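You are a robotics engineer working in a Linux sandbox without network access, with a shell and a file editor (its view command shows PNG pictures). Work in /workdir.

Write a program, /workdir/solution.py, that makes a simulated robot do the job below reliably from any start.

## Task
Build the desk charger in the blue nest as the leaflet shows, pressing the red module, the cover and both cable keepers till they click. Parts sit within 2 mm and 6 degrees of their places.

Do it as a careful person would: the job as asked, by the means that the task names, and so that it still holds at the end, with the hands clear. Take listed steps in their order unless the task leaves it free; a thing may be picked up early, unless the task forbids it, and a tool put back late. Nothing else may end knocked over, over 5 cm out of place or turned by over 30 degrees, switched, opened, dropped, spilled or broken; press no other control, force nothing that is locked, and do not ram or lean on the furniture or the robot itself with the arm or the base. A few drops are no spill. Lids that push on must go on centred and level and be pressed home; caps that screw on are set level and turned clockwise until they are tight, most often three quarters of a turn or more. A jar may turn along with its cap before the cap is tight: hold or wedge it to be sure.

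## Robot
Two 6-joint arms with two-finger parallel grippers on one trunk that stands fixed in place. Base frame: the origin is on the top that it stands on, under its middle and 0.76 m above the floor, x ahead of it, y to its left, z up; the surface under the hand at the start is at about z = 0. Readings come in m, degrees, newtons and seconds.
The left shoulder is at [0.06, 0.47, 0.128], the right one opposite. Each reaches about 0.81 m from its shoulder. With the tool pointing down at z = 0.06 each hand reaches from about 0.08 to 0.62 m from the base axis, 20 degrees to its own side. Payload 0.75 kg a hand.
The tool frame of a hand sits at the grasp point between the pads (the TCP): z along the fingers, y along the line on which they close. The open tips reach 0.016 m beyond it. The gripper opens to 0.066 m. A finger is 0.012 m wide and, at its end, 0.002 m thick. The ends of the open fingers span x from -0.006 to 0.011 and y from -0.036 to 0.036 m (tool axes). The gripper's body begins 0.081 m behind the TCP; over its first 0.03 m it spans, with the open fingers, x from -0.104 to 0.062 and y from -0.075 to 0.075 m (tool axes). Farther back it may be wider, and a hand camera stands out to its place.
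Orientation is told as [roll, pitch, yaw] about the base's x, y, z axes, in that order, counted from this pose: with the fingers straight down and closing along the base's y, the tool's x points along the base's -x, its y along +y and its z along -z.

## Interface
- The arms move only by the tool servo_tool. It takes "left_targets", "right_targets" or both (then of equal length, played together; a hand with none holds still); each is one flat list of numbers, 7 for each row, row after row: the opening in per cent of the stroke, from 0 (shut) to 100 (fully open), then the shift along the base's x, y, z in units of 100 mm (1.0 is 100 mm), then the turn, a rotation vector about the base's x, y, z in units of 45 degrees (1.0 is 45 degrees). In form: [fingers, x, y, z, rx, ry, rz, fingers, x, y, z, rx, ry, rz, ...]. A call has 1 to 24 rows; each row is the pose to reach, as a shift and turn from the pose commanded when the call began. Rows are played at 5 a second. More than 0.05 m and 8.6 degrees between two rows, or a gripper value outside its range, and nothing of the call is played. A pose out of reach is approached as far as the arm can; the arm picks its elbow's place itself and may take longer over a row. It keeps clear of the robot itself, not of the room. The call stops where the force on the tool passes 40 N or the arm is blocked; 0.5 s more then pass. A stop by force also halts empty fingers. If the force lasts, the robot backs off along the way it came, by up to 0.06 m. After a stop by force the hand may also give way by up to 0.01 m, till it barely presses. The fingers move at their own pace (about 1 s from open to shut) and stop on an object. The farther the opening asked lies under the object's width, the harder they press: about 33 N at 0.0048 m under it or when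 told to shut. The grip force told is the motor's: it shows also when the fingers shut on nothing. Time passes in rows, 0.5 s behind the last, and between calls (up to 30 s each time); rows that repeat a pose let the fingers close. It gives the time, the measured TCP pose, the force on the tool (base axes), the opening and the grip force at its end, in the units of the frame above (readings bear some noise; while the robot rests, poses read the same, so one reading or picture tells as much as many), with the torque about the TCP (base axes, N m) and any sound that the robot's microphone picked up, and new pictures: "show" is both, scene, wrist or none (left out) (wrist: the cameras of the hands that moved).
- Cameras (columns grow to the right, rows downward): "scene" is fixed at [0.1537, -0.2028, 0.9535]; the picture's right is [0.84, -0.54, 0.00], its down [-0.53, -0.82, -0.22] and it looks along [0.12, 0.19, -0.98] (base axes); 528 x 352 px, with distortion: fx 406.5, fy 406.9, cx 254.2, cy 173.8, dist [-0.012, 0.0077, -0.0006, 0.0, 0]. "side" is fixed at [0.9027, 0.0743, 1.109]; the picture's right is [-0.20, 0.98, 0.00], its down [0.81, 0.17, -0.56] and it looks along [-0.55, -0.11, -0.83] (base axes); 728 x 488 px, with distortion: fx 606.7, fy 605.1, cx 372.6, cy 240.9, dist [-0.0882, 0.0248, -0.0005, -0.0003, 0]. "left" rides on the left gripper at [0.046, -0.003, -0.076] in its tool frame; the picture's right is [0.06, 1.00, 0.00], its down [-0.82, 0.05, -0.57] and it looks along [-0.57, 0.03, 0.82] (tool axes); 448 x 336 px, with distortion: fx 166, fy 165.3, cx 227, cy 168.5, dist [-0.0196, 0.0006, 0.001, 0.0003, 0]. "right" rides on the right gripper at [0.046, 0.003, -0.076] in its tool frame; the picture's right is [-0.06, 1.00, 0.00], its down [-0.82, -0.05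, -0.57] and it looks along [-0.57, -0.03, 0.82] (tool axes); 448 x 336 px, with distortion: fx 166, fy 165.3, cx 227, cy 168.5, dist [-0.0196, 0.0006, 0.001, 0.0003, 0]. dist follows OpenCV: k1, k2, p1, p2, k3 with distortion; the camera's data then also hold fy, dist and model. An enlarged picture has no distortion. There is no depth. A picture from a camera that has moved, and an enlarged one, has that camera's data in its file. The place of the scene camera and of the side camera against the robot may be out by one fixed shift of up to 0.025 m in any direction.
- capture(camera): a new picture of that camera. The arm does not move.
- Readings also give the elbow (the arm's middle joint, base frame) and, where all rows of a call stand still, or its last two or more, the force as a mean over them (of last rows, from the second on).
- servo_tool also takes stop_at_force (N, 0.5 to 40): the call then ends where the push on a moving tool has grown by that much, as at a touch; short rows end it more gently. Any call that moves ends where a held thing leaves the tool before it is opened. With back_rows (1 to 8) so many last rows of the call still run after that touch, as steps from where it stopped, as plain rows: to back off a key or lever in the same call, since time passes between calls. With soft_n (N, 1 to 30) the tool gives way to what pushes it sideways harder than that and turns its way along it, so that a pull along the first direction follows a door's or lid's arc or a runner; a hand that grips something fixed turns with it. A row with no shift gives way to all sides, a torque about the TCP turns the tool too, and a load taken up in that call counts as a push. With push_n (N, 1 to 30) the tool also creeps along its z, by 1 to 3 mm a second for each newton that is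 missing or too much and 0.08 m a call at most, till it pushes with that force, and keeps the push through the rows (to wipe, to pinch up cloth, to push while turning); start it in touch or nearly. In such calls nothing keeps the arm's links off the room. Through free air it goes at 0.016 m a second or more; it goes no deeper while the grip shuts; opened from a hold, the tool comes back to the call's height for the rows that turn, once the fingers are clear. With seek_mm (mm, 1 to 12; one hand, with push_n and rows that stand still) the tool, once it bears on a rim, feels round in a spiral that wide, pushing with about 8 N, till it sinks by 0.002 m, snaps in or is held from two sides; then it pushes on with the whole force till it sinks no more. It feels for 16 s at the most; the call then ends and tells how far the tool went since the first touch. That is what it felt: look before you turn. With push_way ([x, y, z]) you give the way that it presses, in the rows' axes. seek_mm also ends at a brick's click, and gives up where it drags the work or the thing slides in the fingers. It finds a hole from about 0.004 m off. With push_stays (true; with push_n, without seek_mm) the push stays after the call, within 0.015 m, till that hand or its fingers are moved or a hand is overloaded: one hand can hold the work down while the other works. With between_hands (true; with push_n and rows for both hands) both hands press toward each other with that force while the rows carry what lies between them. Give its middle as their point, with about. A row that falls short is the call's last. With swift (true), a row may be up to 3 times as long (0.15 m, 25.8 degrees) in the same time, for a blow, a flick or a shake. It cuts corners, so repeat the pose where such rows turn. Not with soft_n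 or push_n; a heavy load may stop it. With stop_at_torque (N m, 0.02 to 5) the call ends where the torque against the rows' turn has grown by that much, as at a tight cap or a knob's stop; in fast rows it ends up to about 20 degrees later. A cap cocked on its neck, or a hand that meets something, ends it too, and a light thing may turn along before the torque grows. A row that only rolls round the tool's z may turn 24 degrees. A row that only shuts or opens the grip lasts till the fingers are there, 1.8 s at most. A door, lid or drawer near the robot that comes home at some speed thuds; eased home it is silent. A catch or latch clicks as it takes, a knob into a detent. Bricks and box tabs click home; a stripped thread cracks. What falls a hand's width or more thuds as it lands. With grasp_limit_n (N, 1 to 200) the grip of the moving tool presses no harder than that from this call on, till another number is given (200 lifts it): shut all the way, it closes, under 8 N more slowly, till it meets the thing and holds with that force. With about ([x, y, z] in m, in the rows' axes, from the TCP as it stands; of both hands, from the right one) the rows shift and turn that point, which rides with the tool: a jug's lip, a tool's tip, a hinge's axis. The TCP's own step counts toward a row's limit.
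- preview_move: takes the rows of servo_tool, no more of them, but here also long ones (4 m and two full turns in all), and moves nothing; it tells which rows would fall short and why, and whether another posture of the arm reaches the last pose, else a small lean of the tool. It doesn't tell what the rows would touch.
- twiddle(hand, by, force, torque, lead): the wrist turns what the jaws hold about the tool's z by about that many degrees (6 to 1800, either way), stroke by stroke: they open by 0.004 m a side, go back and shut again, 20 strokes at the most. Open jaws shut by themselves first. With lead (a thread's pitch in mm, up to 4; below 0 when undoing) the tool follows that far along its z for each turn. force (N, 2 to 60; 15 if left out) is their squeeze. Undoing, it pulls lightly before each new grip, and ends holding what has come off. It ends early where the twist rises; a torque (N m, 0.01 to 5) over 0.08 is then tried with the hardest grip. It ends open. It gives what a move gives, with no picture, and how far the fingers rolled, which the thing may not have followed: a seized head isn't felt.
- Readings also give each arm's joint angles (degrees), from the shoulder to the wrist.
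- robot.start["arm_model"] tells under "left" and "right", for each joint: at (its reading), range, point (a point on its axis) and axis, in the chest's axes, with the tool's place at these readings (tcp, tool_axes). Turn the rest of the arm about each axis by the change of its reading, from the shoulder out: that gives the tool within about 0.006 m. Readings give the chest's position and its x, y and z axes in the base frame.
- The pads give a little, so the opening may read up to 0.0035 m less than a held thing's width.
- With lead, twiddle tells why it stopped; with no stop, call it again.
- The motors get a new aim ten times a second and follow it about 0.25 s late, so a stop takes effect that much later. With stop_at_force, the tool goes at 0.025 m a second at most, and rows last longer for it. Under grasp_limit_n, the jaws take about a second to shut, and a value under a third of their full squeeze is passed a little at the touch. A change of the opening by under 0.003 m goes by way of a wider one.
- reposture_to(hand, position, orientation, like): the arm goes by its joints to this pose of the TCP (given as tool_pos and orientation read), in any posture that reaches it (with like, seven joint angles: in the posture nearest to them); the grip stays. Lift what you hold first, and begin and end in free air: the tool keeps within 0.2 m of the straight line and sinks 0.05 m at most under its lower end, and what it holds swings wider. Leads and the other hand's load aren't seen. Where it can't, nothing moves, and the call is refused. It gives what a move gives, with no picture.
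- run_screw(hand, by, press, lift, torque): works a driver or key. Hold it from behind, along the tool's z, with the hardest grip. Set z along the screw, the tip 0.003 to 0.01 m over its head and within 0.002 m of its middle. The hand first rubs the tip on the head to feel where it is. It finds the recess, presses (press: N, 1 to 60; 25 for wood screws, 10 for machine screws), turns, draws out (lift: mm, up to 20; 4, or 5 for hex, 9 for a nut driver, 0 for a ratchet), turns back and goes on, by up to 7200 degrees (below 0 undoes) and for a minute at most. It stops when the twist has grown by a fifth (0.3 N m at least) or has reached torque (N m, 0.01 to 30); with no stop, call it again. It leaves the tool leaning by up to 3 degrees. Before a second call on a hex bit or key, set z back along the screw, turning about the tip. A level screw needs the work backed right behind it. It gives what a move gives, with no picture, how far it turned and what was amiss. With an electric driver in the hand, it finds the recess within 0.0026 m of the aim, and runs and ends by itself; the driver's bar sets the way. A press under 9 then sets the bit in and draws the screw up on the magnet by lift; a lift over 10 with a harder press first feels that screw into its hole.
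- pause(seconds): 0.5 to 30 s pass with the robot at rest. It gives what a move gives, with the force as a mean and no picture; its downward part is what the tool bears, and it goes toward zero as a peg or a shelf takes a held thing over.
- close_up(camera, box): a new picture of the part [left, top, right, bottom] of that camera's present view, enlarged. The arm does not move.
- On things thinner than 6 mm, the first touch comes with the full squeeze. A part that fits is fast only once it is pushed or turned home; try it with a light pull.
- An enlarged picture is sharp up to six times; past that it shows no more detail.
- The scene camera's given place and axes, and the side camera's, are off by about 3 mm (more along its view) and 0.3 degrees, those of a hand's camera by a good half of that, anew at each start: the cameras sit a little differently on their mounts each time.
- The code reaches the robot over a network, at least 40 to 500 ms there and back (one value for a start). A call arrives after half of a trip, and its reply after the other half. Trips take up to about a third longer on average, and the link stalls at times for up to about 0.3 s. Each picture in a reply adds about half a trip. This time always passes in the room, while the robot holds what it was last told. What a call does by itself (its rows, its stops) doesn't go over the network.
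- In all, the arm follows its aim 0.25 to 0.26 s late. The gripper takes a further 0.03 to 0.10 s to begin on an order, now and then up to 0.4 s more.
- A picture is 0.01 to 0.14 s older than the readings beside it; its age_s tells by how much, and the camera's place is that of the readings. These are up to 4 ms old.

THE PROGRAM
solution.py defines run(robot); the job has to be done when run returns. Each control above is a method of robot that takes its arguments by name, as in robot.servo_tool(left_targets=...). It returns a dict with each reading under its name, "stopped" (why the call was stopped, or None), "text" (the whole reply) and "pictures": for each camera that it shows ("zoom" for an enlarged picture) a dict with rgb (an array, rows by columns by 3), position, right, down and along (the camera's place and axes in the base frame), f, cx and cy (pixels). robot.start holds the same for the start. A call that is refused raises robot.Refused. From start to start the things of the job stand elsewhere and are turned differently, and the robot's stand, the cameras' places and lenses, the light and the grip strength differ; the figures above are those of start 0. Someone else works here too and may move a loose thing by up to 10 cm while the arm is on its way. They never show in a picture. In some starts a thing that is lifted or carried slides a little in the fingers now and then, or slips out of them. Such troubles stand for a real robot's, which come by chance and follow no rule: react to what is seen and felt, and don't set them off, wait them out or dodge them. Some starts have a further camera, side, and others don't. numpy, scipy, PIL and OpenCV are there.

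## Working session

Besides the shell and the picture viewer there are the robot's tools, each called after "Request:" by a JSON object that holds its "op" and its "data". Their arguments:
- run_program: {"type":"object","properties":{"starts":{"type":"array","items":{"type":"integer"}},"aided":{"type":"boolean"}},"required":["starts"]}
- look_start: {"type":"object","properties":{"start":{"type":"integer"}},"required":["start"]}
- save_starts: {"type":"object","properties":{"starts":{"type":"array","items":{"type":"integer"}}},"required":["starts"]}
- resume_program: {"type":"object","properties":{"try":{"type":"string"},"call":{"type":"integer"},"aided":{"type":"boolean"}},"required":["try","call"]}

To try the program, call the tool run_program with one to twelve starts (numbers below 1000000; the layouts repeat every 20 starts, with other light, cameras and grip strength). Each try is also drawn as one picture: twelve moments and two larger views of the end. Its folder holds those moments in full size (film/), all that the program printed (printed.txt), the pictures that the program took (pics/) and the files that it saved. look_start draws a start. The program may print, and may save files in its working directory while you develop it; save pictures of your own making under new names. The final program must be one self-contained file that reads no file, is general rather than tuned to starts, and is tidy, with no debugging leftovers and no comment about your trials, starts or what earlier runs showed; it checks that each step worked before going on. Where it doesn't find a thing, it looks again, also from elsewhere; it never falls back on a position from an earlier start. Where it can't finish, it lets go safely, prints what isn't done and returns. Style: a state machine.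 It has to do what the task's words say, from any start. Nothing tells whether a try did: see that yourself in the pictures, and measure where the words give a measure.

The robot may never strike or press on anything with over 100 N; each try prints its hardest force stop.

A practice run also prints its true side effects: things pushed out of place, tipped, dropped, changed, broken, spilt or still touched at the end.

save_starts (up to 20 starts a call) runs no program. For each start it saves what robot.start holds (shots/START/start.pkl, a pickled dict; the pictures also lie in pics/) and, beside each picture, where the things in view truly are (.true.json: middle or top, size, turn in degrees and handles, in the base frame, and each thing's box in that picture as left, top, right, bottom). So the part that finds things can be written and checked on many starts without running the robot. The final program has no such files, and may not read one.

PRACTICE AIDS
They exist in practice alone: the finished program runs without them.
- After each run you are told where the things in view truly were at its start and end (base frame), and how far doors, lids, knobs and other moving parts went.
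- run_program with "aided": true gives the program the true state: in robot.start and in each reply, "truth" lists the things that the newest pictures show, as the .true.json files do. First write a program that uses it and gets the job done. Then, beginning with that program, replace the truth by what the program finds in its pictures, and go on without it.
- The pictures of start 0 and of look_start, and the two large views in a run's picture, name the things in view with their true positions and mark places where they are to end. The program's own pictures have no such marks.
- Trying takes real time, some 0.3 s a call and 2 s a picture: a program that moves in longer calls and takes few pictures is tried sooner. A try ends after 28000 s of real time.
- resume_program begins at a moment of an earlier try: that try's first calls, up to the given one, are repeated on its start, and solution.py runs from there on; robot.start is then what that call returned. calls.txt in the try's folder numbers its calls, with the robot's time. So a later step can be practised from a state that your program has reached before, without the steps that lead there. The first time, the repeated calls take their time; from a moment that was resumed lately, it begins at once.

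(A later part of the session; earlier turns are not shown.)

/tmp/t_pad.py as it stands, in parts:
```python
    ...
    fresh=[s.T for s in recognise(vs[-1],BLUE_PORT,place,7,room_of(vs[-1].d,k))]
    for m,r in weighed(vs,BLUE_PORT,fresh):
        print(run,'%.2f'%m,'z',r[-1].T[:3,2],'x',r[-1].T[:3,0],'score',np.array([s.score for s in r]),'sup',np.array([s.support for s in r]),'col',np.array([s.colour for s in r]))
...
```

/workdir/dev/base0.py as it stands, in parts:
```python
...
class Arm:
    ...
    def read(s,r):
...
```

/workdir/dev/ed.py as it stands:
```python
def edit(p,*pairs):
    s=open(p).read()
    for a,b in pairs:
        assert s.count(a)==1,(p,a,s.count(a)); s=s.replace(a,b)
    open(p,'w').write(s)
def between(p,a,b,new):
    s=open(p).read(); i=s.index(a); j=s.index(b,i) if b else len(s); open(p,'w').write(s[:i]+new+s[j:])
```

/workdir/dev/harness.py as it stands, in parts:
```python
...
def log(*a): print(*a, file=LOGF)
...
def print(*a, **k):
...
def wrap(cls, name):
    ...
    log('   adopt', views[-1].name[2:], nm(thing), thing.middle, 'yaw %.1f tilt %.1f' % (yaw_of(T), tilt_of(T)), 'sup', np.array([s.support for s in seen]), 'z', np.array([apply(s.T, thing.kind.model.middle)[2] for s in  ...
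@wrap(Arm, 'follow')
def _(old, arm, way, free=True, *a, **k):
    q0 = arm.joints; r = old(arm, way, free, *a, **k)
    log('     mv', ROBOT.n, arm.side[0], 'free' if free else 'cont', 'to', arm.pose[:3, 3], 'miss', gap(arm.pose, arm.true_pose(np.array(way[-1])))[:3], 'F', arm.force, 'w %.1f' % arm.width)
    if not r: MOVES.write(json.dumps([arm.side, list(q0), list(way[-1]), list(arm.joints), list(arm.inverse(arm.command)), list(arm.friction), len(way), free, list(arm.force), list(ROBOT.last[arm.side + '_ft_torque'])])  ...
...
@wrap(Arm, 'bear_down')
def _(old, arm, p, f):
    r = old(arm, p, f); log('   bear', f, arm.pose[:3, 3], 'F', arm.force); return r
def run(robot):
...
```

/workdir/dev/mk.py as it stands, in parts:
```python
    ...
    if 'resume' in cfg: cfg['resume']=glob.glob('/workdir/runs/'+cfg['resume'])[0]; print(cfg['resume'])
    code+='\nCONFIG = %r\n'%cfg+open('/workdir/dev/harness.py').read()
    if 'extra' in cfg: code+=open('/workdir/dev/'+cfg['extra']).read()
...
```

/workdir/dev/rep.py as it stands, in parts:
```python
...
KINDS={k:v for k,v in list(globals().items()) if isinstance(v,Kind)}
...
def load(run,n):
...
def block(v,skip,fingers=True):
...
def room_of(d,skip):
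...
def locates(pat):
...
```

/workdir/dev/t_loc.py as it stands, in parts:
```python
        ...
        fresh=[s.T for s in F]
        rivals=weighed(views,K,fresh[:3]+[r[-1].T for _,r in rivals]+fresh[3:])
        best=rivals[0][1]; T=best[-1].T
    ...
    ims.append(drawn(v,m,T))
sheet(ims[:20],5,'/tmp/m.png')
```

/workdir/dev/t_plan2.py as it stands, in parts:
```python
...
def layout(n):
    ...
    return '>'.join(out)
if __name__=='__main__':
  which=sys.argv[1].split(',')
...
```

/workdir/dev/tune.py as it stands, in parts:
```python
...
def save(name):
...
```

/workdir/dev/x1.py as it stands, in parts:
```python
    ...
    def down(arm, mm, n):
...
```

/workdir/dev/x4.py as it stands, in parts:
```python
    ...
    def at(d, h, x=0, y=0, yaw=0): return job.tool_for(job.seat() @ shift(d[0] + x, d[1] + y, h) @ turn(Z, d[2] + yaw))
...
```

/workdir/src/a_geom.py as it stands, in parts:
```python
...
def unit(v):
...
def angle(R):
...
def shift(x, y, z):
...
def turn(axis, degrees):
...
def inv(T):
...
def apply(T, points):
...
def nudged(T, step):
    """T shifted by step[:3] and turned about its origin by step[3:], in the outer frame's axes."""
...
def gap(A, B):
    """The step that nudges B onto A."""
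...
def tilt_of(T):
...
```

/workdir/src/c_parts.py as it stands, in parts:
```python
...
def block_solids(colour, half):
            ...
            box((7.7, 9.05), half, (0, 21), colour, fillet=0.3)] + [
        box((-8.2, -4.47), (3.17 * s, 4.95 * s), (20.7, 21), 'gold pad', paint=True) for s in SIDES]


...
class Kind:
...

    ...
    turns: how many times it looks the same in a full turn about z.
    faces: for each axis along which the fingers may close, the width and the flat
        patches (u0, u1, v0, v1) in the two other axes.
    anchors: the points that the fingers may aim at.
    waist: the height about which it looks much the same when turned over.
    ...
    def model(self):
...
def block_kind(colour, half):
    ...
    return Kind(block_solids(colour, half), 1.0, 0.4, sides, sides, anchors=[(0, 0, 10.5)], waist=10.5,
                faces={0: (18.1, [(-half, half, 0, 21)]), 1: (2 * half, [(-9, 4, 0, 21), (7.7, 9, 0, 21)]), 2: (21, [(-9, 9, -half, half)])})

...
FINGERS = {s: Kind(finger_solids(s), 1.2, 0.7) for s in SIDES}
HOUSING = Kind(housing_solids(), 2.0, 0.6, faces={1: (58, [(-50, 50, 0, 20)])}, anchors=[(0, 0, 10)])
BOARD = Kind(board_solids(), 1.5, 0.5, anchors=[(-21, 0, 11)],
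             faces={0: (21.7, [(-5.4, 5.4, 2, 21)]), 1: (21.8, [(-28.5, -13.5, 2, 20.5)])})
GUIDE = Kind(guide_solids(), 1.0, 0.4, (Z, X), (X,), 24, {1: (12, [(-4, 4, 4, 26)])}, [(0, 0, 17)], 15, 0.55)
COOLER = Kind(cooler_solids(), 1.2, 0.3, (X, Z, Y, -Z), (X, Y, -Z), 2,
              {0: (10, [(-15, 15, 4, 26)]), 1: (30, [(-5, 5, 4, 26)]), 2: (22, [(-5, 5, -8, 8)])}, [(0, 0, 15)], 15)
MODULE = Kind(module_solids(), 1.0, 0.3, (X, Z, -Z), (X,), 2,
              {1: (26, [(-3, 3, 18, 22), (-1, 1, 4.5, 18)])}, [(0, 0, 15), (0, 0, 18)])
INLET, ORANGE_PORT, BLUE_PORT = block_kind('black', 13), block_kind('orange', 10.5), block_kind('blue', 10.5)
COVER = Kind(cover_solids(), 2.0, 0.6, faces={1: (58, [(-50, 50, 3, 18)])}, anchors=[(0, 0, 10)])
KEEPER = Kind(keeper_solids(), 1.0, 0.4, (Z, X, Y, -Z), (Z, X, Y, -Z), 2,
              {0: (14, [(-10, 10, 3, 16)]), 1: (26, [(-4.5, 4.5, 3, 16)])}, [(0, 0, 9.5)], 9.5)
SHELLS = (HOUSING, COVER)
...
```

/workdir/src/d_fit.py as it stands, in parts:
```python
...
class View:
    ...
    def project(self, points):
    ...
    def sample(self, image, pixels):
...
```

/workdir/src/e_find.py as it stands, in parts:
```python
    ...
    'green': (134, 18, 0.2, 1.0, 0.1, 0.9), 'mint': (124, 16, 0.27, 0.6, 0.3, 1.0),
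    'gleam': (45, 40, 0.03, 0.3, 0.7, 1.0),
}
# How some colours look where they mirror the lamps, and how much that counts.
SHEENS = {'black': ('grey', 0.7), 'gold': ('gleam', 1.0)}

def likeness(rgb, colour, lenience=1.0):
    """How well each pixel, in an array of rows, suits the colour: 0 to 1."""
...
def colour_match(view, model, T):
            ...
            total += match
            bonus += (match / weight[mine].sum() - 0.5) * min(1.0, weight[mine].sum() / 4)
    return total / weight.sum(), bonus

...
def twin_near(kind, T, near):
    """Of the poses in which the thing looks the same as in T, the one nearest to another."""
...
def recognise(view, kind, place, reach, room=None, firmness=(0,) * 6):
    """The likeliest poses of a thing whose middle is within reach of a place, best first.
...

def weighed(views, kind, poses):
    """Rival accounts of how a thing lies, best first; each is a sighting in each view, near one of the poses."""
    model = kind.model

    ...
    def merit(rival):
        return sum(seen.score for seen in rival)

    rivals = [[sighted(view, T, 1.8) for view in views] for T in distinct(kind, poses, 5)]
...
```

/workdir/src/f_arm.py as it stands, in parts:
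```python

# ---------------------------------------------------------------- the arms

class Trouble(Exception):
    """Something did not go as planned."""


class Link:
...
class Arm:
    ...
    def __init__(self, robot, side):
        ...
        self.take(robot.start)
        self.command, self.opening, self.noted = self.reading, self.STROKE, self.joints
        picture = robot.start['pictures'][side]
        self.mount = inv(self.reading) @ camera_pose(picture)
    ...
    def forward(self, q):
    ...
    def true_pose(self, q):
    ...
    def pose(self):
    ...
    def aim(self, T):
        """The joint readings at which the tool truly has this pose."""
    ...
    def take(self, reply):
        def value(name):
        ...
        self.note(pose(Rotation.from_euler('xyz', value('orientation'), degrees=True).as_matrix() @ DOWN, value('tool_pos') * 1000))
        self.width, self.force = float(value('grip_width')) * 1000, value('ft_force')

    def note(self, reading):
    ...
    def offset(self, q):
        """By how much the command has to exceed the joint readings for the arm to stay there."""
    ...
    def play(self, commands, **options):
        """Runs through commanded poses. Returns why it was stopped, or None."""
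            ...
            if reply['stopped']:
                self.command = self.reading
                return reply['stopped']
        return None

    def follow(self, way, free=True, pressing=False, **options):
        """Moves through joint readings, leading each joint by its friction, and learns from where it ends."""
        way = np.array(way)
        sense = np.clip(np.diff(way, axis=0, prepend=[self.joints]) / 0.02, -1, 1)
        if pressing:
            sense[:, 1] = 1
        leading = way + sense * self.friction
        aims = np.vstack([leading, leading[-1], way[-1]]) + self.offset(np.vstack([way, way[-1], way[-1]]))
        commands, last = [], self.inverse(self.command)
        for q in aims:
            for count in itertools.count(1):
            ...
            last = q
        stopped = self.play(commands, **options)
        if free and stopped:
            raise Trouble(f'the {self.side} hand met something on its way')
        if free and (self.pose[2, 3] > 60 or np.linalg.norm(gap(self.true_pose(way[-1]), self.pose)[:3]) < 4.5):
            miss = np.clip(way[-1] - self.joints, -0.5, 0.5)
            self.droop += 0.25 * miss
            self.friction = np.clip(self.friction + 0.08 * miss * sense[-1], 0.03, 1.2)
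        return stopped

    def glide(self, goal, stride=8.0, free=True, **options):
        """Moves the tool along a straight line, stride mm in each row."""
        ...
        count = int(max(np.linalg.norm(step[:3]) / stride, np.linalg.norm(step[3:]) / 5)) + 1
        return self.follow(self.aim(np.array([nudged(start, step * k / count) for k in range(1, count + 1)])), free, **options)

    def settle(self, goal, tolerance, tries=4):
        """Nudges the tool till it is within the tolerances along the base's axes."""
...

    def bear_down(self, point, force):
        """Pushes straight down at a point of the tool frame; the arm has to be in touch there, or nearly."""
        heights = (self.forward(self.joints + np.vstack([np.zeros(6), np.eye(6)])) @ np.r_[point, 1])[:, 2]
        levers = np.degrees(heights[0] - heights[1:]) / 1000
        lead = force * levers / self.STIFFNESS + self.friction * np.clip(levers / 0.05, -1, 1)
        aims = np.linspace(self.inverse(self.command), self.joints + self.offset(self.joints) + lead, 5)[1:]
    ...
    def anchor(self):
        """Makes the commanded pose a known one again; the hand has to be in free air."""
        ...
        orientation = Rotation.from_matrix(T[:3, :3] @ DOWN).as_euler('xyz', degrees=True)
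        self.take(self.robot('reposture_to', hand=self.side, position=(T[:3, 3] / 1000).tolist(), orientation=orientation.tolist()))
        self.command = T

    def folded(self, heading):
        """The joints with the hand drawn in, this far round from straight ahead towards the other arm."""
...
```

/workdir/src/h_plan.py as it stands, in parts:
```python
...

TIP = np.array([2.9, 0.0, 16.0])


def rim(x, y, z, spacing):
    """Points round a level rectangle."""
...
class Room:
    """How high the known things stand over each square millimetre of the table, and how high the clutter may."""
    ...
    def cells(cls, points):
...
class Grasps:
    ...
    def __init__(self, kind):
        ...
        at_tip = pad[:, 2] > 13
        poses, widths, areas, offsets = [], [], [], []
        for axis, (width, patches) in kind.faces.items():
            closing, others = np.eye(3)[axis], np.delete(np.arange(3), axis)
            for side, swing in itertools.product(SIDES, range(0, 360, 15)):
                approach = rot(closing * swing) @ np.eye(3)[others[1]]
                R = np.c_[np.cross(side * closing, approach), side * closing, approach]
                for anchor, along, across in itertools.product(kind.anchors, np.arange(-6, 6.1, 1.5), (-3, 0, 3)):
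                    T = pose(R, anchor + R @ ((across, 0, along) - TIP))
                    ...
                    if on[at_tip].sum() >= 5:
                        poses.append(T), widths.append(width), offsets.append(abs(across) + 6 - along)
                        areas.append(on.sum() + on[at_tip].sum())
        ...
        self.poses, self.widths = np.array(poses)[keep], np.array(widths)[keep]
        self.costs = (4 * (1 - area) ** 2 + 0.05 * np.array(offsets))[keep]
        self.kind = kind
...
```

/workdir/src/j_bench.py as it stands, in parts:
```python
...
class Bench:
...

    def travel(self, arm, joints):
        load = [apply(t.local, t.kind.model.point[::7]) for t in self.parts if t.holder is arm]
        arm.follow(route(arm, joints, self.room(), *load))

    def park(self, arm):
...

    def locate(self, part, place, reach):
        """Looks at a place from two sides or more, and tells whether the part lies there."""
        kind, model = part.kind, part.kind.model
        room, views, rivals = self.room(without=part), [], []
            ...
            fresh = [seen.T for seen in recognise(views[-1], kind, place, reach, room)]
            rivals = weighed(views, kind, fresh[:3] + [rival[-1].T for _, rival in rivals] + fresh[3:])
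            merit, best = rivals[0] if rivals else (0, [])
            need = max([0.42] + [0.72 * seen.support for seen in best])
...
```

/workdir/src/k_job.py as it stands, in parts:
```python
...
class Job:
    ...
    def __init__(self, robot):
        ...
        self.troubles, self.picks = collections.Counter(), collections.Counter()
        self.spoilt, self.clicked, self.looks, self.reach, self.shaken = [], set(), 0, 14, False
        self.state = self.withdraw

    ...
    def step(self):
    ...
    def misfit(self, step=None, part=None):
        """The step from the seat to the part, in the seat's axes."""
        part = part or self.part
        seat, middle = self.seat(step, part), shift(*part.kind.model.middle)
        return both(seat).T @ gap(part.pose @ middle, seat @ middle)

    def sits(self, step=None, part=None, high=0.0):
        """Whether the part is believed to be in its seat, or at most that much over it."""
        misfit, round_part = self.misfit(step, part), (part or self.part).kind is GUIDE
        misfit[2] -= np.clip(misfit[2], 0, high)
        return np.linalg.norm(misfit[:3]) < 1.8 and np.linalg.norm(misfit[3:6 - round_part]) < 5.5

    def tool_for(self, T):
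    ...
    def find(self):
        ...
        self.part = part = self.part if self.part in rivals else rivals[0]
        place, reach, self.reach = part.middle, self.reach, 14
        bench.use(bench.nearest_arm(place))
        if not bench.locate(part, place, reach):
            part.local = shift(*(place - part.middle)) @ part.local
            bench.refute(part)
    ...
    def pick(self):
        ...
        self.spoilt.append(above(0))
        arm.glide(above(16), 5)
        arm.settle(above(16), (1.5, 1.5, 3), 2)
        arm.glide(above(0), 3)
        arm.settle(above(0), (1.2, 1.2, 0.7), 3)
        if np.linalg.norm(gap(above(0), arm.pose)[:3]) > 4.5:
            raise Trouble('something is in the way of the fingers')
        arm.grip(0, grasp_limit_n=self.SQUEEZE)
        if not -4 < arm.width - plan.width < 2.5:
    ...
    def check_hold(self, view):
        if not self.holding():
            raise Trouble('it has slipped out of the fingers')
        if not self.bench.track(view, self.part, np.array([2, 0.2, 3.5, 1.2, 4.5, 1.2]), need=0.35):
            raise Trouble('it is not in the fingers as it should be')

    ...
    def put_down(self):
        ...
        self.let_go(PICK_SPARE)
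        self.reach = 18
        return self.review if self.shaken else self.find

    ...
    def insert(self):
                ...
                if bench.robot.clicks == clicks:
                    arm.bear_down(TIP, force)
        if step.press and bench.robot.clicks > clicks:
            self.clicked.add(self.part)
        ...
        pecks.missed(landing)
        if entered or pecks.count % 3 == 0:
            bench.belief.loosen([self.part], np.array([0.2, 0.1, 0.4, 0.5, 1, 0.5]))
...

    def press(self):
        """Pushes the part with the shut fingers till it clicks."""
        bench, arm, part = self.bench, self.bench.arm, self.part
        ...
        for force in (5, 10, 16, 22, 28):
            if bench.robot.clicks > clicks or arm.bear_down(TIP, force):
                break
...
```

```bash
cd /workdir; cat > /tmp/e.py <<'E'
import sys; sys.path.insert(0,'dev')
from ed import *
edit('src/f_arm.py',
("""        self.command, self.opening, self.noted = self.reading, self.STROKE, self.joints
""","""        self.command, self.adrift, self.opening, self.noted = self.reading, True, self.STROKE, self.joints
"""),
("""        self.width, self.force = float(value('grip_width')) * 1000, value('ft_force')
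""","""        self.width, self.posture = float(value('grip_width')) * 1000, value('joint angles')
"""),
("""                self.command = self.reading
                return reply['stopped']""","""                self.command, self.adrift = self.reading, True
                return reply['stopped']"""),
("""    def follow(self, way, free=True, pressing=False, **options):
        \"\"\"Moves through joint readings, leading each joint by its friction, and learns from where it ends.\"\"\"
""","""    def levers(self, point):
        \"\"\"The levers, in m, by which the joints push a point of the tool frame down.\"\"\"
        heights = (self.forward(self.joints + np.vstack([np.zeros(6), np.eye(6)])) @ np.r_[point, 1])[:, 2]
        return np.degrees(heights[0] - heights[1:]) / 1000

    def follow(self, way, free=True, force=0):
        \"\"\"Moves through joint readings, leading each joint by its friction, and learns from where it ends.

        free: nothing is to be touched. force: how hard the tool bears down meanwhile.
        \"\"\"
"""),
("""        if pressing:
            sense[:, 1] = 1
""","""        if force:
            sense[:, 1] = 1
"""),
("""self.offset(np.vstack([way, way[-1], way[-1]]))
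""","""self.offset(np.vstack([way, way[-1], way[-1]]))
        aims += force * self.levers(TIP) / self.STIFFNESS
"""),
("""        stopped = self.play(commands, **options)
        if free and stopped:
            raise Trouble(f'the {self.side} hand met something on its way')
        if free and (self.pose[2, 3] > 60 or np.linalg.norm(gap(self.true_pose(way[-1]), self.pose)[:3]) < 4.5):
            miss = np.clip(way[-1] - self.joints, -0.5, 0.5)
            self.droop += 0.25 * miss
            self.friction = np.clip(self.friction + 0.08 * miss * sense[-1], 0.03, 1.2)
        return stopped

    def glide(self, goal, stride=8.0, free=True, **options):""","""        if self.play(commands) and free:
            raise Trouble(f'the {self.side} hand was stopped on its way')
        miss, height = way[-1] - self.joints, self.pose[2, 3]
        self.adrift |= free and np.abs(miss).max() > 1.5
        if free and not self.adrift and (height > 60 or height < self.true_pose(way[-1])[2, 3] + 4):
            miss = np.clip(miss, -0.5, 0.5)
            self.droop += 0.25 * miss
            self.friction = np.clip(self.friction + 0.08 * miss * sense[-1], 0.03, 1.2)

    def glide(self, goal, stride=8.0, free=True):"""),
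("""        return self.follow(self.aim(np.array([nudged(start, step * k / count) for k in range(1, count + 1)])), free, **options)""",
"""        self.follow(self.aim(np.array([nudged(start, step * k / count) for k in range(1, count + 1)])), free)"""),
("""    def bear_down(self, point, force):
        \"\"\"Pushes straight down at a point of the tool frame; the arm has to be in touch there, or nearly.\"\"\"
        heights = (self.forward(self.joints + np.vstack([np.zeros(6), np.eye(6)])) @ np.r_[point, 1])[:, 2]
        levers = np.degrees(heights[0] - heights[1:]) / 1000
""","""    def bear_down(self, force):
        \"\"\"Pushes straight down; the arm has to be in touch, or nearly.\"\"\"
        levers = self.levers()
"""),
("""    def levers(self, point):
        \"\"\"The levers, in m, by which the joints push a point of the tool frame down.\"\"\"""","""    def levers(self):
        \"\"\"The levers, in m, by which the joints push the fingertips down.\"\"\""""),
("np.r_[point, 1])[:, 2]","np.r_[TIP, 1])[:, 2]"),("self.levers(TIP)","self.levers()"),
("""        self.take(self.robot('reposture_to', hand=self.side, position=(T[:3, 3] / 1000).tolist(), orientation=orientation.tolist()))
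        self.command = T
""","""        self.take(self.robot('reposture_to', hand=self.side, position=(T[:3, 3] / 1000).tolist(),
                             orientation=orientation.tolist(), like=self.posture.tolist()))
        self.command, self.adrift = T, False
"""),
("""# ---------------------------------------------------------------- the arms

""","""# ---------------------------------------------------------------- the arms

TIP = np.array([2.9, 0.0, 16.0])  # the middle between the fingertips, in the tool frame


"""))
edit('src/h_plan.py',("""TIP = np.array([2.9, 0.0, 16.0])


""",""),
("""        for axis, (width, patches) in kind.faces.items():
            closing, others = np.eye(3)[axis], np.delete(np.arange(3), axis)
""","""        for axis, (low, high, patches) in kind.faces.items():
            closing, others = np.eye(3)[axis], np.delete(np.arange(3), axis)
            anchors = np.array(kind.anchors, float)
            anchors[:, axis] = (low + high) / 2
"""),
("itertools.product(kind.anchors, np","itertools.product(np.unique(anchors, axis=0), np"),
("""poses.append(T), widths.append(width), offsets.append(abs(across) + 6 - along)""",
"""poses.append(T), widths.append(high - low)
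                        offsets.append(abs(across) + 6 - along + np.linalg.norm(anchor - anchors[0]) * (kind is HOUSING))"""))
edit('src/j_bench.py',("""    def travel(self, arm, joints):
""","""    def travel(self, arm, joints):
        if arm.adrift:
            arm.anchor()
"""),
("""    def locate(self, part, place, reach):
        \"\"\"Looks at a place from two sides or more, and tells whether the part lies there.\"\"\"
""","""    def locate(self, part, place, reach, trust):
        \"\"\"Looks at a place from two sides or more, and tells whether the part lies there.

        trust: how much it counts that the part is believed to be turned as it is.
        \"\"\"
"""),
("""            rivals = weighed(views, kind, fresh[:3] + [rival[-1].T for _, rival in rivals] + fresh[3:])
""","""            rivals = weighed(views, kind, fresh[:3] + [rival[-1].T for _, rival in rivals] + fresh[3:], part.pose, trust)
"""))
edit('src/e_find.py',("""def weighed(views, kind, poses):
    \"\"\"Rival accounts of how a thing lies, best first; each is a sighting in each view, near one of the poses.\"\"\"
""","""def weighed(views, kind, poses, expected, trust):
    \"\"\"Rival accounts of how a thing lies, best first; each is a sighting in each view, near one of the poses.

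    The trust is added to the merit of an account in which the thing is turned as expected.
    \"\"\"
"""),
("""        return sum(seen.score for seen in rival)
""","""        return sum(seen.score for seen in rival) + trust * (angle(twin_near(kind, rival[-1].T, expected) @ inv(expected)) < 35)
"""),
("""    'gleam': (45, 40, 0.03, 0.3, 0.7, 1.0),
""","""    'brass': (85, 52, 0.25, 1.0, 0.12, 1.0), 'gleam': (45, 40, 0.03, 0.3, 0.7, 1.0),
"""),
("'gold': ('gleam', 1.0)}","'gold': ('gleam', 1.0), 'brass': ('gleam', 1.0)}"))
edit('src/c_parts.py',("'gold pad'","'brass pad'"),
("""    faces: for each axis along which the fingers may close, the width and the flat
        patches (u0, u1, v0, v1) in the two other axes.""","""    faces: for each axis along which the fingers may close, where the two faces are and
        their flat patches (u0, u1, v0, v1) in the two other axes."""),
("""faces={0: (18.1, [(-half, half, 0, 21)]), 1: (2 * half, [(-9, 4, 0, 21), (7.7, 9, 0, 21)]), 2: (21, [(-9, 9, -half, half)])})""",
"""faces={0: (-9.05, 9.05, [(-half, half, 0, 21)]), 1: (-half, half, [(-9, 4, 0, 21), (7.7, 9, 0, 21)]),
                       2: (0, 21, [(-9, 9, -half, half)])})"""),
("faces={1: (58, [(-50, 50, 0, 20)])}, anchors=[(0, 0, 10)])","faces={1: (-29, 29, [(-50, 50, 0, 20)])},\n               anchors=[(x, 0, 10) for x in (0, -20, 20, -38, 38)])"),
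("faces={0: (21.7, [(-5.4, 5.4, 2, 21)]), 1: (21.8, [","faces={0: (-31.85, -10.15, [(-5.4, 5.4, 2, 21)]), 1: (-10.9, 10.9, ["),
("{1: (12, [(-4","{1: (-6, 6, [(-4"),
("{0: (10, [(-15, 15, 4, 26)]), 1: (30, [(-5, 5, 4, 26)]), 2: (22, [","{0: (-5, 5, [(-15, 15, 4, 26)]), 1: (-15, 15, [(-5, 5, 4, 26)]), 2: (4, 26, ["),
("{1: (26, [(-3, 3, 18, 22), (-1, 1, 4.5, 18)])}","{1: (-13, 13, [(-3, 3, 18, 22), (-1, 1, 4.5, 18)]), 2: (0, 22, [(-1.2, 1.2, -9, 9)])}"),
("faces={1: (58, [(-50, 50, 3, 18)])}","faces={1: (-29, 29, [(-50, 50, 3, 18)])}"),
("{0: (14, [(-10, 10, 3, 16)]), 1: (26, [","{0: (-7, 7, [(-10, 10, 3, 16)]), 1: (-13, 13, ["))
edit('src/k_job.py',
("""        self.spoilt, self.clicked, self.looks, self.reach, self.shaken = [], set(), 0, 14, False
""","""        self.spoilt, self.clicked, self.looks, self.shaken = [], set(), 0, False
        self.reach, self.trust = 14, 0.0
"""),
("""        misfit, round_part = self.misfit(step, part), (part or self.part).kind is GUIDE
        misfit[2] -= np.clip(misfit[2], 0, high)
        return np.linalg.norm(misfit[:3]) < 1.8 and np.linalg.norm(misfit[3:6 - round_part]) < 5.5
""","""        part = part or self.part
        misfit = self.misfit(step, part) / (2 if part in self.clicked else 1)
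        misfit[2] -= np.clip(misfit[2], 0, high)
        return np.linalg.norm(misfit[:3]) < 1.8 and np.linalg.norm(misfit[3:5 if part.kind is GUIDE else 6]) < 5.5
"""),
("""        place, reach, self.reach = part.middle, self.reach, 14
        bench.use(bench.nearest_arm(place))
        if not bench.locate(part, place, reach):
""","""        place, reach, trust = part.middle, self.reach, self.trust
        self.reach, self.trust = 14, 0.0
        bench.use(bench.nearest_arm(place))
        if not bench.locate(part, place, reach, trust):
"""),
("""        arm.glide(above(16), 5)
        arm.settle(above(16), (1.5, 1.5, 3), 2)
        arm.glide(above(0), 3)
        arm.settle(above(0), (1.2, 1.2, 0.7), 3)
        if np.linalg.norm(gap(above(0), arm.pose)[:3]) > 4.5:
            raise Trouble('something is in the way of the fingers')
""","""        for height, stride, tolerance in ((16, 5, (1.5, 1.5, 3)), (0, 3, (1.2, 1.2, 0.7))):
            arm.glide(above(height), stride)
            arm.settle(above(height), tolerance, 3)
            if np.linalg.norm(gap(above(height), arm.pose)[:3]) > 4.5:
                raise Trouble('something is in the way of the fingers')
"""),
("""        self.reach = 18
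""","""        self.reach, self.trust = 18, 0.17
"""),
("""        if not self.holding():
            raise Trouble('it has slipped out of the fingers')
        landing = self.misfit()
""","""        if step.kind is COVER:
            self.rub(clicks)
        if not self.holding():
            raise Trouble('it has slipped out of the fingers')
        landing = self.misfit()
"""),
("arm.bear_down(TIP, force)\n","arm.bear_down(force)\n"),("arm.bear_down(TIP, force):","arm.bear_down(force):"),
("if entered or pecks.count % 3 == 0:","if entered or step.kind is COVER or pecks.count % 3 == 0:"),
("""    def press(self):
""","""    def rub(self, clicks):
        \"\"\"Works the cover to and fro on top of the blocks, so that its end walls drop into their grooves.\"\"\"
        arm, wish, drift = self.bench.arm, self.pecks.wish(), np.zeros(2)
        phases = np.linspace(0, 2 * np.pi, 19)[1:]
        for sweep in (0.7, -1.5, 1.5, -2.2):
            height = self.misfit()[2]
            if self.bench.robot.clicks > clicks or height < 0.5 or not self.holding():
                return
            middle = self.seat() @ shift(*wish - drift, height)
            way = [self.tool_for(middle @ shift(sweep * np.sin(phase), 0, 0) @ turn(Z, 3 * np.sin(3 * phase))) for phase in phases]
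            arm.follow(arm.aim(np.array(way)), False, 5)
            drift += 0.6 * np.clip(self.misfit()[:2] - wish, -2, 2)

    def press(self):
"""))
edit('dev/harness.py',("def _(old, arm, p, f):\n    r = old(arm, p, f)","def _(old, arm, f):\n    r = old(arm, f)"),
("""@wrap(Arm, 'follow')
def _(old, arm, way, free=True, *a, **k):
    q0 = arm.joints; r = old(arm, way, free, *a, **k)
""","""@wrap(Arm, 'take')
def _(old, arm, reply):
    old(arm, reply); arm.force = np.array(reply[arm.side + '_ft_force'], float)
@wrap(Arm, 'anchor')
def _(old, arm):
    T = arm.reading; old(arm); log('   anchor', ROBOT.n, arm.side, gap(arm.reading, T))
@wrap(Arm, 'follow')
def _(old, arm, way, free=True, *a, **k):
    q0 = arm.joints; r = old(arm, way, free, *a, **k)
"""))
edit('dev/t_loc.py',("+fresh[3:])","+fresh[3:],np.eye(4),0)"))
E
python /tmp/e.py; sed -i 's/weighed(vs,BLUE_PORT,fresh)/weighed(vs,BLUE_PORT,fresh,np.eye(4),0)/' /tmp/t_pad.py; export OMP_NUM_THREADS=1 OPENBLAS_NUM_THREADS=1; python /tmp/t_pad.py | grep -v "^   " & python dev/t_plan2.py HOUSING,MODULE 0 8 13 14 18; wait; grep -n "\.force" src/*.py
```

```text
0 nest 190,-75 yaw 104 HOU 2.8l27/14 | MOD 6.8r41/44z13
0 nest 190,-75 yaw -75 HOU 3.8l26/14 | MOD 6.0r41/45z16
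026_start140 2.05 z [-0.86  0.5  -0.  ] x [ 0. -0. -1.] score [0.51 0.46 0.56 0.51] sup [0.8  0.74 0.74 0.7 ] col [0.99 1.   0.98 0.97]
026_start140 1.79 z [ 0.87 -0.5   0.  ] x [ 0. -0. -1.] score [0.36 0.46 0.49 0.47] sup [0.73 0.74 0.76 0.73] col [0.98 1.   0.97 0.97]
026_start140 1.67 z [0.5  0.87 0.  ] x [ 0. -0. -1.] score [0.46 0.44 0.37 0.4 ] sup [0.69 0.76 0.66 0.66] col [0.99 1.   0.98 0.97]
026_start158 1.85 z [ 0.87  0.5  -0.  ] x [-0.01  0.01 -1.  ] score [0.46 0.41 0.52 0.46] sup [0.8  0.66 0.7  0.69] col [1.   1.   0.98 0.98]
026_start158 1.65 z [-0.87 -0.49  0.  ] x [-0.01  0.01 -1.  ] score [0.32 0.43 0.45 0.44] sup [0.73 0.68 0.72 0.7 ] col [0.99 0.99 0.97 0.98]
026_start158 1.45 z [-0.49  0.87  0.01] x [-0.01  0.01 -1.  ] score [0.37 0.24 0.43 0.4 ] sup [0.65 0.62 0.69 0.67] col [1.   0.98 0.97 0.98]
026_start158 0.94 z [ 0.16 -0.99 -0.01] x [-0.    0.01 -1.  ] score [0.5  0.43] sup [0.77 0.68] col [0.97 0.99]
026_start158 0.92 z [-0.16  0.99  0.01] x [ 0.    0.01 -1.  ] score [0.52 0.41] sup [0.74 0.66] col [0.97 1.  ]
026_start158 0.71 z [-0.99 -0.16  0.01] x [ 0.01 -0.01  1.  ] score [0.33 0.38] sup [0.58 0.64] col [0.96 0.99]
8 nest 186,89 yaw 20 HOU 1.2l2/0 | MOD 13.2l44/45z14
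8 nest 186,89 yaw -159 HOU 1.2l2/0 | MOD 15.4l14/15z17>6.3l45/45z21
13 nest 230,89 yaw 88 HOU 0.2l1/0 | MOD 7.8l7/0z11>5.6l45/44z16
13 nest 230,89 yaw -91 HOU 0.2l1/0 | MOD 9.0l10/14z10>6.1r45/45z16
14 nest 175,-53 yaw 74 HOU 0.2l0/0 | MOD 19.9l30/30z14>5.6l45/45z16
14 nest 175,-53 yaw -105 HOU 0.2l0/0 | MOD 20.2l30/30z14>6.3l45/45z21
18 nest 180,58 yaw 21 HOU 0.2l0/0 | MOD 12.1r0/0z11>8.7r0/0z11>6.6l45/45z14
18 nest 180,58 yaw -158 HOU 0.2l0/0 | MOD 11.4r0/0z11>8.5r0/0z11>8.6r0/0z11>6.9l45/45z21
```

```bash
cd /workdir; export OMP_NUM_THREADS=1 OPENBLAS_NUM_THREADS=1; python - <<'E'
import sys; sys.path.insert(0,'dev')
from ed import *
edit('src/e_find.py',("            bonus += (match / weight[mine].sum() - 0.5) * min(1.0, weight[mine].sum() / 4)\n",
"            bonus += (match / weight[mine].sum() - 0.5) * min(1.0, weight[mine].sum() / 4) * (4 if 'pad' in colour else 1)\n"))
E
python /tmp/t_pad.py | grep -v "^   " | cut -c1-120; cat > /tmp/t_pad2.py <<'E'
exec(open('/workdir/dev/rep.py').read())
# colour match of the pads: as adopted, and at the spot where a flipped block would have them
res={}
for run,name,ns,mid in locates('02[3-6]*'):
    if name not in ('INLET','ORANGE_PORT','BLUE_PORT') or not ns: continue
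    K=KINDS[name]; v=load(run,ns[-1]); ks=[k for k,t in enumerate(v.d['things']) if t[0]==name]
    if not ks: continue
    block(v,ks[0]); T0=v.d['things'][ks[0]][1]
    if len(res.get(name,[]))>22 or any(r[0][:8]==v.name[:8] and abs(r[1]-mid).max()<15 for r in res.get(name,[])): continue
    F=recognise(v,K,apply(T0,K.model.middle),7,room_of(v.d,ks[0]))
    if not F: continue
    out=[]
    for T in [F[0].T]+[F[0].T@f for f in K.flips]:
        P=apply(T,np.array([(x,y,21) for x in (-7.3,-6.3,-5.3) for y in (4.06,-4.06)]))
        c=T[:3,2]@unit(v.camera[:3,3]-P[0])
        if c>0.15:
            rgb=v.sample(v.rgb,v.project(P)[0][None]); out.append('%.2f(c%.1f)'%(likeness(rgb,'brass').mean(),c)+str(np.median(cv2.cvtColor(rgb/255,cv2.COLOR_RGB2HSV)[0],0)))
            P=apply(T,np.array([(x,0,21) for x in (-7.3,-6.3,-5.3,-1,1)])); rgb=v.sample(v.rgb,v.project(P)[0][None]); out.append('body %.2f'%likeness(rgb,'brass').mean())
    res.setdefault(name,[]).append((v.name,mid)); print(name[:4],v.name,'t%.0f'%tilt_of(F[0].T),*out)
E
python /tmp/t_pad2.py | sort | sed -E 's/ +/ /g' | cut -c1-130
```

```text
026_start140 2.20 z [-0.86  0.5  -0.  ] x [ 0. -0. -1.] score [0.51 0.46 0.65 0.58] sup [0.8  0.74 0.74 0.7 ] col [0.99 
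026_start140 1.71 z [ 0.87 -0.5   0.  ] x [ 0. -0. -1.] score [0.29 0.46 0.49 0.47] sup [0.73 0.74 0.76 0.73] col [0.98 
026_start140 1.67 z [0.5  0.87 0.  ] x [ 0. -0. -1.] score [0.46 0.44 0.37 0.4 ] sup [0.69 0.76 0.66 0.66] col [0.99 1. 
026_start158 1.97 z [ 0.87  0.5  -0.  ] x [-0.01  0.01 -1.  ] score [0.46 0.41 0.6  0.49] sup [0.8  0.66 0.7  0.69] col 
026_start158 1.56 z [-0.87 -0.49  0.  ] x [-0.01  0.01 -1.  ] score [0.24 0.43 0.45 0.44] sup [0.73 0.68 0.72 0.7 ] col 
026_start158 1.35 z [-0.49  0.87  0.01] x [-0.01  0.01 -1.  ] score [0.37 0.15 0.43 0.4 ] sup [0.65 0.62 0.69 0.67] col 
026_start158 0.97 z [-0.16  0.99  0.01] x [ 0.    0.01 -1.  ] score [0.56 0.41] sup [0.74 0.66] col [0.97 1.  ]
026_start158 0.94 z [ 0.16 -0.99 -0.01] x [-0.    0.01 -1.  ] score [0.5  0.43] sup [0.77 0.68] col [0.97 0.99]
026_start158 0.71 z [-0.99 -0.16  0.01] x [ 0.01 -0.01  1.  ] score [0.33 0.38] sup [0.58 0.64] col [0.96 0.99]
BLUE start101:530 t1 1.00(c0.8)[40.62 0.53 0.46] body 0.00
BLUE start103:497 t1 1.00(c0.8)[40.74 0.51 0.58] body 0.00
BLUE start103:520 t0 1.00(c0.8)[42.68 0.51 0.61] body 0.00
BLUE start105:363 t0 1.00(c0.8)[41.7 0.5 0.56] body 0.00
BLUE start105:741 t1 1.00(c0.9)[46.98 0.42 0.91] body 0.00
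BLUE start108:427 t0 1.00(c0.8)[39.99 0.51 0.56] body 0.00
BLUE start120:160 t90 0.00(c0.4)[217.03 0.55 0.36] body 0.00 0.00(c0.3)[211.86 0.69 0.25] body 0.00
BLUE start120:187 t91 0.00(c0.2)[210.41 0.63 0.42] body 0.00
BLUE start121:148 t1 1.00(c0.8)[39.88 0.51 0.61] body 0.00
BLUE start123:175 t1 1.00(c0.9)[40.74 0.51 0.56] body 0.00
BLUE start123:195 t1 0.00(c0.8)[183.14 0.04 0.98] body 0.00
BLUE start124:193 t180 0.00(c0.9)[187.76 0.05 1. ] body 0.00 0.00(c0.9)[220.09 0.45 0.85] body 0.00
BLUE start125:205 t0 1.00(c0.8)[41.68 0.47 0.74] body 0.00
BLUE start127:155 t0 1.00(c0.8)[42.99 0.49 0.66] body 0.00
BLUE start130:168 t0 1.00(c0.9)[41. 0.47 0.82] body 0.00
BLUE start133:169 t1 1.00(c0.8)[57.21 0.03 1. ] body 0.00
BLUE start134:156 t1 1.00(c0.9)[53. 0.39 0.98] body 0.00
BLUE start138:264 t90
BLUE start138:293 t91 0.41(c0.2)[130.79 0.25 0.28] body 0.00 0.00(c0.2)[210.81 0.73 0.29] body 0.00
BLUE start140:191 t90 0.00(c0.3)[216.98 0.47 0.39] body 0.00 0.00(c0.2)[209.29 0.67 0.26] body 0.00
BLUE start140:218 t91 0.00(c0.2)[179.54 0.32 0.26] body 0.00 0.00(c0.2)[203.73 0.65 0.27] body 0.00
BLUE start141:159 t0 1.00(c0.9)[41.62 0.55 0.4 ] body 0.00
BLUE start143:159 t1 1.00(c0.9)[40.48 0.51 0.53] body 0.00
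INLE start101:463 t1 1.00(c0.9)[44.15 0.45 0.9 ] body 0.00
INLE start103:276 t1 1.00(c0.9)[50.11 0.36 0.91] body 0.00
INLE start105:294 t1 1.00(c0.9)[42.14 0.48 0.89] body 0.00
INLE start108:351 t0 1.00(c0.9)[43.69 0.42 0.96] body 0.00
INLE start120:86 t0 1.00(c0.9)[54.08 0.29 1. ] body 0.00
INLE start121:67 t2 1.00(c0.8)[49.94 0.34 0.98] body 0.00
INLE start123:88 t1 1.00(c0.9)[72.07 0.21 0.98] body 0.00
INLE start124:87 t1 0.00(c0.9)[162.79 0.06 0.99] body 0.00
INLE start125:81 t0 1.00(c0.9)[57.57 0.35 1. ] body 0.00
INLE start127:83 t0 1.00(c0.8)[53.32 0.33 0.9 ] body 0.00
INLE start130:87 t1 1.00(c0.8)[49.42 0.39 0.99] body 0.00
INLE start133:66 t1 1.00(c0.9)[53.88 0.28 0.89] body 0.00
INLE start134:85 t1 1.00(c0.9)[66.92 0.17 1. ] body 0.00
INLE start138:69 t1 1.00(c0.8)[41.54 0.49 0.64] body 0.00
INLE start140:109 t1 0.12(c0.9)[115.72 0.03 1. ] body 0.00
INLE start141:68 t2 1.00(c0.8)[49.26 0.35 0.84] body 0.00
INLE start143:89 t0 1.00(c0.9)[41.54 0.5 0.66] body 0.00
INLE start144:106 t1 1.00(c0.9)[41.29 0.51 0.58] body 0.00
INLE start145:93 t1 1.00(c0.9)[48.43 0.4 1. ] body 0.00
INLE start147:90 t1 0.00(c0.8)[145.5 0.06 1. ] body 0.00
INLE start149:90 t1 1.00(c0.9)[42.49 0.46 0.75] body 0.00
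INLE start153:69 t0 1.00(c0.9)[66. 0.3 1. ] body 0.00
INLE start158:71 t1 1.00(c0.8)[43.67 0.44 0.87] body 0.00
ORAN start101:497 t1 1.00(c0.9)[50.67 0.38 0.94] body 0.00
ORAN start103:310 t0 1.00(c0.9)[40.81 0.53 0.48] body 0.08
ORAN start105:332 t0 1.00(c0.8)[40.7 0.53 0.45] body 0.17
ORAN start108:393 t0 1.00(c0.9)[39.64 0.52 0.53] body 0.12
ORAN start120:120 t0 1.00(c0.8)[41.51 0.48 0.72] body 0.12
ORAN start121:114 t1 1.00(c0.8)[74.24 0.04 1. ] body 0.23
ORAN start123:135 t1 1.00(c0.9)[40.76 0.52 0.55] body 0.07
ORAN start124:138 t90 1.00(c0.6)[72.78 0.59 0.2 ] body 0.36
ORAN start124:162 t0 1.00(c0.9)[41.76 0.48 0.71] body 0.00
ORAN start125:117 t0 1.00(c0.8)[40.47 0.51 0.55] body 0.14
ORAN start127:118 t1 1.00(c0.9)[40.73 0.52 0.47] body 0.16
ORAN start130:117 t1 0.97(c0.9)[58.72 0.03 1. ] body 0.01
ORAN start133:95 t0 1.00(c0.8)[40.63 0.5 0.54] body 0.06
ORAN start134:125 t0 1.00(c0.9)[41.59 0.54 0.35] body 0.14
ORAN start138:122 t90 0.18(c0.4)[24.59 0.77 0.58] body 0.23 0.34(c0.3)[26.33 0.8 0.41] body 0.29
ORAN start138:149 t90
ORAN start138:222 t0 1.00(c0.8)[52.52 0.39 0.99] body 0.05
ORAN start140:146 t1 1.00(c0.9)[41.67 0.5 0.58] body 0.04
ORAN start141:113 t1 0.12(c0.8)[299.84 0. 1. ] body 0.01
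ORAN start143:131 t1 1.00(c0.9)[40.8 0.51 0.55] body 0.04
ORAN start144:148 t90
ORAN start144:168 t0 1.00(c0.9)[42.58 0.49 0.72] body 0.00
ORAN start145:133 t0 1.00(c0.8)[40.37 0.52 0.5 ] body 0.07
```

```bash
cd /workdir; export OMP_NUM_THREADS=1 OPENBLAS_NUM_THREADS=1; python - <<'E'
import sys; sys.path.insert(0,'dev')
from ed import *
edit('src/e_find.py',("'brass': (85, 52, 0.25, 1.0, 0.12, 1.0), 'gleam': (45, 40, 0.03, 0.3, 0.7, 1.0),","'brass': (88, 51, 0.25, 1.0, 0.1, 1.0), 'gleam': (45, 40, 0.03, 0.3, 0.7, 1.0), 'glare': (0, 180, 0.0, 0.27, 0.8, 1.0),"),
("'brass': ('gleam', 1.0)}","'brass': ('glare', 1.0)}"))
E
python /tmp/t_pad2.py | sort | sed -E 's/ +/ /g' | cut -c1-130 | grep -v " t[012] 1.00.*body 0.0[0-9]$"; cat > /tmp/lv.py <<'E'
exec(open('/workdir/dev/t_plan2.py').read().split("if __name__")[0])
ims=[]
for n in map(int,sys.argv[2:]):
    th,cl=layout(n); part=next(t for t in th if t.kind is KINDS[sys.argv[1]])
    room=Room(th[0],th[1:],cl); c=room.cells(part.middle)
    im=np.dstack([np.clip(cl*5,0,255),np.clip(room.heights*7,0,255),np.clip(room.heights*7,0,255)]).astype(np.uint8)
    im=cv2.resize(im[c[0]-60:c[0]+60,c[1]-60:c[1]+60][::-1,::-1].copy(),None,fx=3,fy=3,interpolation=cv2.INTER_NEAREST)
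    cv2.putText(im,'%d %s'%(n,part.middle.round()),(3,12),0,0.45,(255,255,0)); ims.append(im)
Image.fromarray(np.hstack(ims)).save('/tmp/m.png')
E
python /tmp/lv.py MODULE 8 13 14 18
```

```text
BLUE start120:160 t90 0.00(c0.4)[217.03 0.55 0.36] body 0.00 0.00(c0.3)[211.86 0.69 0.25] body 0.00
BLUE start120:187 t91 0.00(c0.2)[210.41 0.63 0.42] body 0.00
BLUE start138:264 t90
BLUE start138:293 t91 0.46(c0.2)[130.79 0.25 0.28] body 0.00 0.00(c0.2)[210.81 0.73 0.29] body 0.00
BLUE start140:191 t90 0.00(c0.3)[216.98 0.47 0.39] body 0.00 0.00(c0.2)[209.29 0.67 0.26] body 0.00
BLUE start140:218 t91 0.00(c0.2)[179.54 0.32 0.26] body 0.00 0.00(c0.2)[203.73 0.65 0.27] body 0.00
ORAN start124:138 t90 1.00(c0.6)[72.78 0.59 0.2 ] body 0.00
ORAN start138:122 t90 0.00(c0.4)[24.59 0.77 0.58] body 0.00 0.00(c0.3)[26.33 0.8 0.41] body 0.00
ORAN start138:149 t90
ORAN start144:148 t90
```

View /tmp/m.png

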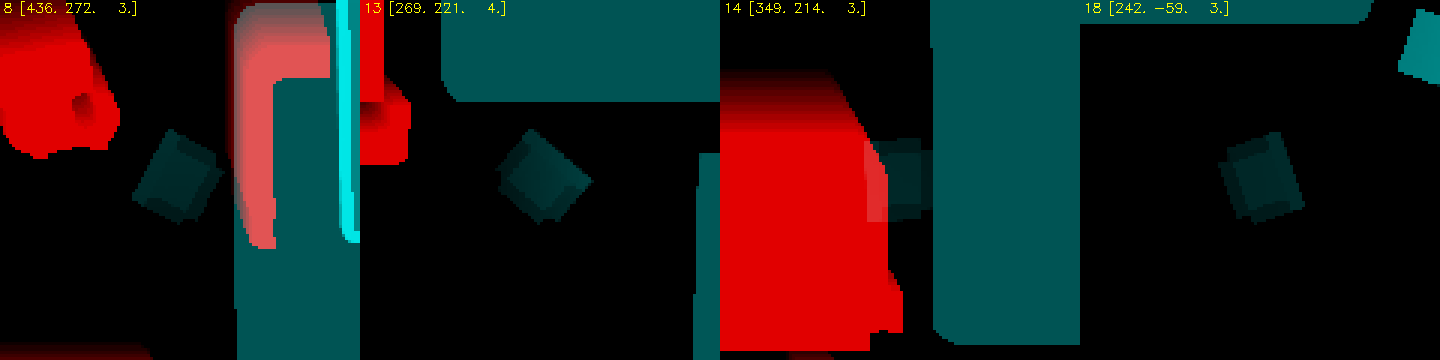

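```bash
cd /workdir; export OMP_NUM_THREADS=1 OPENBLAS_NUM_THREADS=1; python - <<'E'
import sys; sys.path.insert(0,'dev')
from ed import *
edit('src/h_plan.py',("""        poses, widths, areas, offsets = [], [], [], []
        for axis, (low, high, patches) in kind.faces.items():""","""        poses, widths, areas, costs = [], [], [], []
        for axis, (low, high, patches, *risk) in kind.faces.items():"""),
("""                        offsets.append(abs(across) + 6 - along + np.linalg.norm(anchor - anchors[0]) * (kind is HOUSING))""",
"""                        costs.append(0.05 * (abs(across) + 6 - along + max(np.linalg.norm(anchor - anchors[0]) - 3, 0)) + sum(risk))"""),
("0.05 * np.array(offsets))[keep]","costs)[keep]"))
edit('src/c_parts.py',("2: (0, 22, [(-1.2, 1.2, -9, 9)])}","2: (0, 22, [(-0.8, 0.8, -9, 9)], 4)}"),
("""        their flat patches (u0, u1, v0, v1) in the two other axes.""","""        their flat patches (u0, u1, v0, v1) in the two other axes, and a cost if they are risky."""),
("anchors: the points that the fingers may aim at.","anchors: the points that the fingers may aim at, the best first."))
E
python dev/t_plan2.py HOUSING,MODULE 0 1 13 18 & python dev/mk.py limit=6000; cat dev/fake.py | head -40; python dev/fake.py 8 2>&1 | tail -12 | cut -c1-150; wait
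```

```text
# smoke test of the cover experiment / insert code with a fake ideal robot
import sys,os,pickle,numpy as np
os.makedirs('/tmp/fake',exist_ok=True); os.chdir('/tmp/fake')
exec(open('/workdir/solution.py').read())
class Fake:
    class Refused(Exception): pass
    start=pickle.load(open('/workdir/shots/0/start.pkl','rb'))
    def __init__(s): s.state={k:v for k,v in s.start.items() if k!='pictures'}; s.T={}
    def rep(s):
        for side,T in s.T.items():
            s.state[side+'_tool_pos']=T[:3,3]/1000; s.state[side+'_orientation']=Rotation.from_matrix(T[:3,:3]@DOWN).as_euler('xyz',degrees=True)
        return dict(s.state,stopped=None,text='')
    def servo_tool(s,left_targets=None,right_targets=None,**k):
        side='left' if left_targets else 'right'; rows=np.reshape(left_targets or right_targets,(-1,7)); assert len(rows)<=24
        a=[a for a in JOB.bench.arms if a.side==side][0]
        C=nudged(a.command,rows[-1,1:]*(100,100,100,45,45,45)); q=a.inverse(C); s.T[side]=a.forward(q-a.offset(q))
        s.state[side+'_grip_width']=max(rows[-1,0]*.00066,JOB.plan.width/1000); return s.rep()
    def reposture_to(s,**k): return s.rep()
ROBOT=Counted(Fake()); JOB=job=Job(ROBOT); b=job.bench
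b.tray.local=shift(395,0,0)@turn(Z,90); b.nest.local=shift(190,0,0)
for t in (b.tray,b.nest): b.belief.admit(t,spread(1,1))
n=int(sys.argv[1])
for st,p in zip(STEPS[:n+1],list(b.missing)):
    b.enter(p,job.seats(st)[0],b.nest)
    if st is not STEPS[n]: b.fitted[st.name]=p
job.part=p; job.plan=plan_transfer(b.arms,p.kind,p.pose,[p.pose],b.room(without=p)); b.arm=arm=job.plan.arm
arm.note(p.pose@job.plan.grip); arm.command=arm.reading; arm.width=job.plan.width; b.belief.hand(p,arm); job.pecks=Pecks(); job.origin=p.pose
Job.look_at_seat=lambda *a:True
s=job.align
for _ in range(4):
    print(s.__name__); s=s()
    if s.__name__ not in('align','insert'): break
print(s.__name__,ROBOT.n)
align
insert
check 15
0 nest 190,-75 yaw 104 HOU 2.7l27/14 | MOD 6.7r41/44z13
0 nest 190,-75 yaw -75 HOU 3.7l26/14 | MOD 5.9r41/45z16
1 nest 226,-28 yaw 94 HOU 0.2l0/0 | MOD 9.0l1/0z17>7.0r45/44z21
1 nest 226,-28 yaw -85 HOU 0.2l0/0 | MOD 7.8l1/0z17>5.5r45/44z16
13 nest 230,89 yaw 88 HOU 0.2l1/0 | MOD 13.0l10/14z10>5.5l45/44z16
13 nest 230,89 yaw -91 HOU 0.2l1/0 | MOD 13.6l10/14z10>6.0r45/45z16
18 nest 180,58 yaw 21 HOU 0.2l0/0 | MOD 12.2r0/0z18>8.8l0/0z18>6.5l45/45z14
18 nest 180,58 yaw -158 HOU 0.2l0/0 | MOD 13.5r0/0z18>11.7l30/60z21
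```

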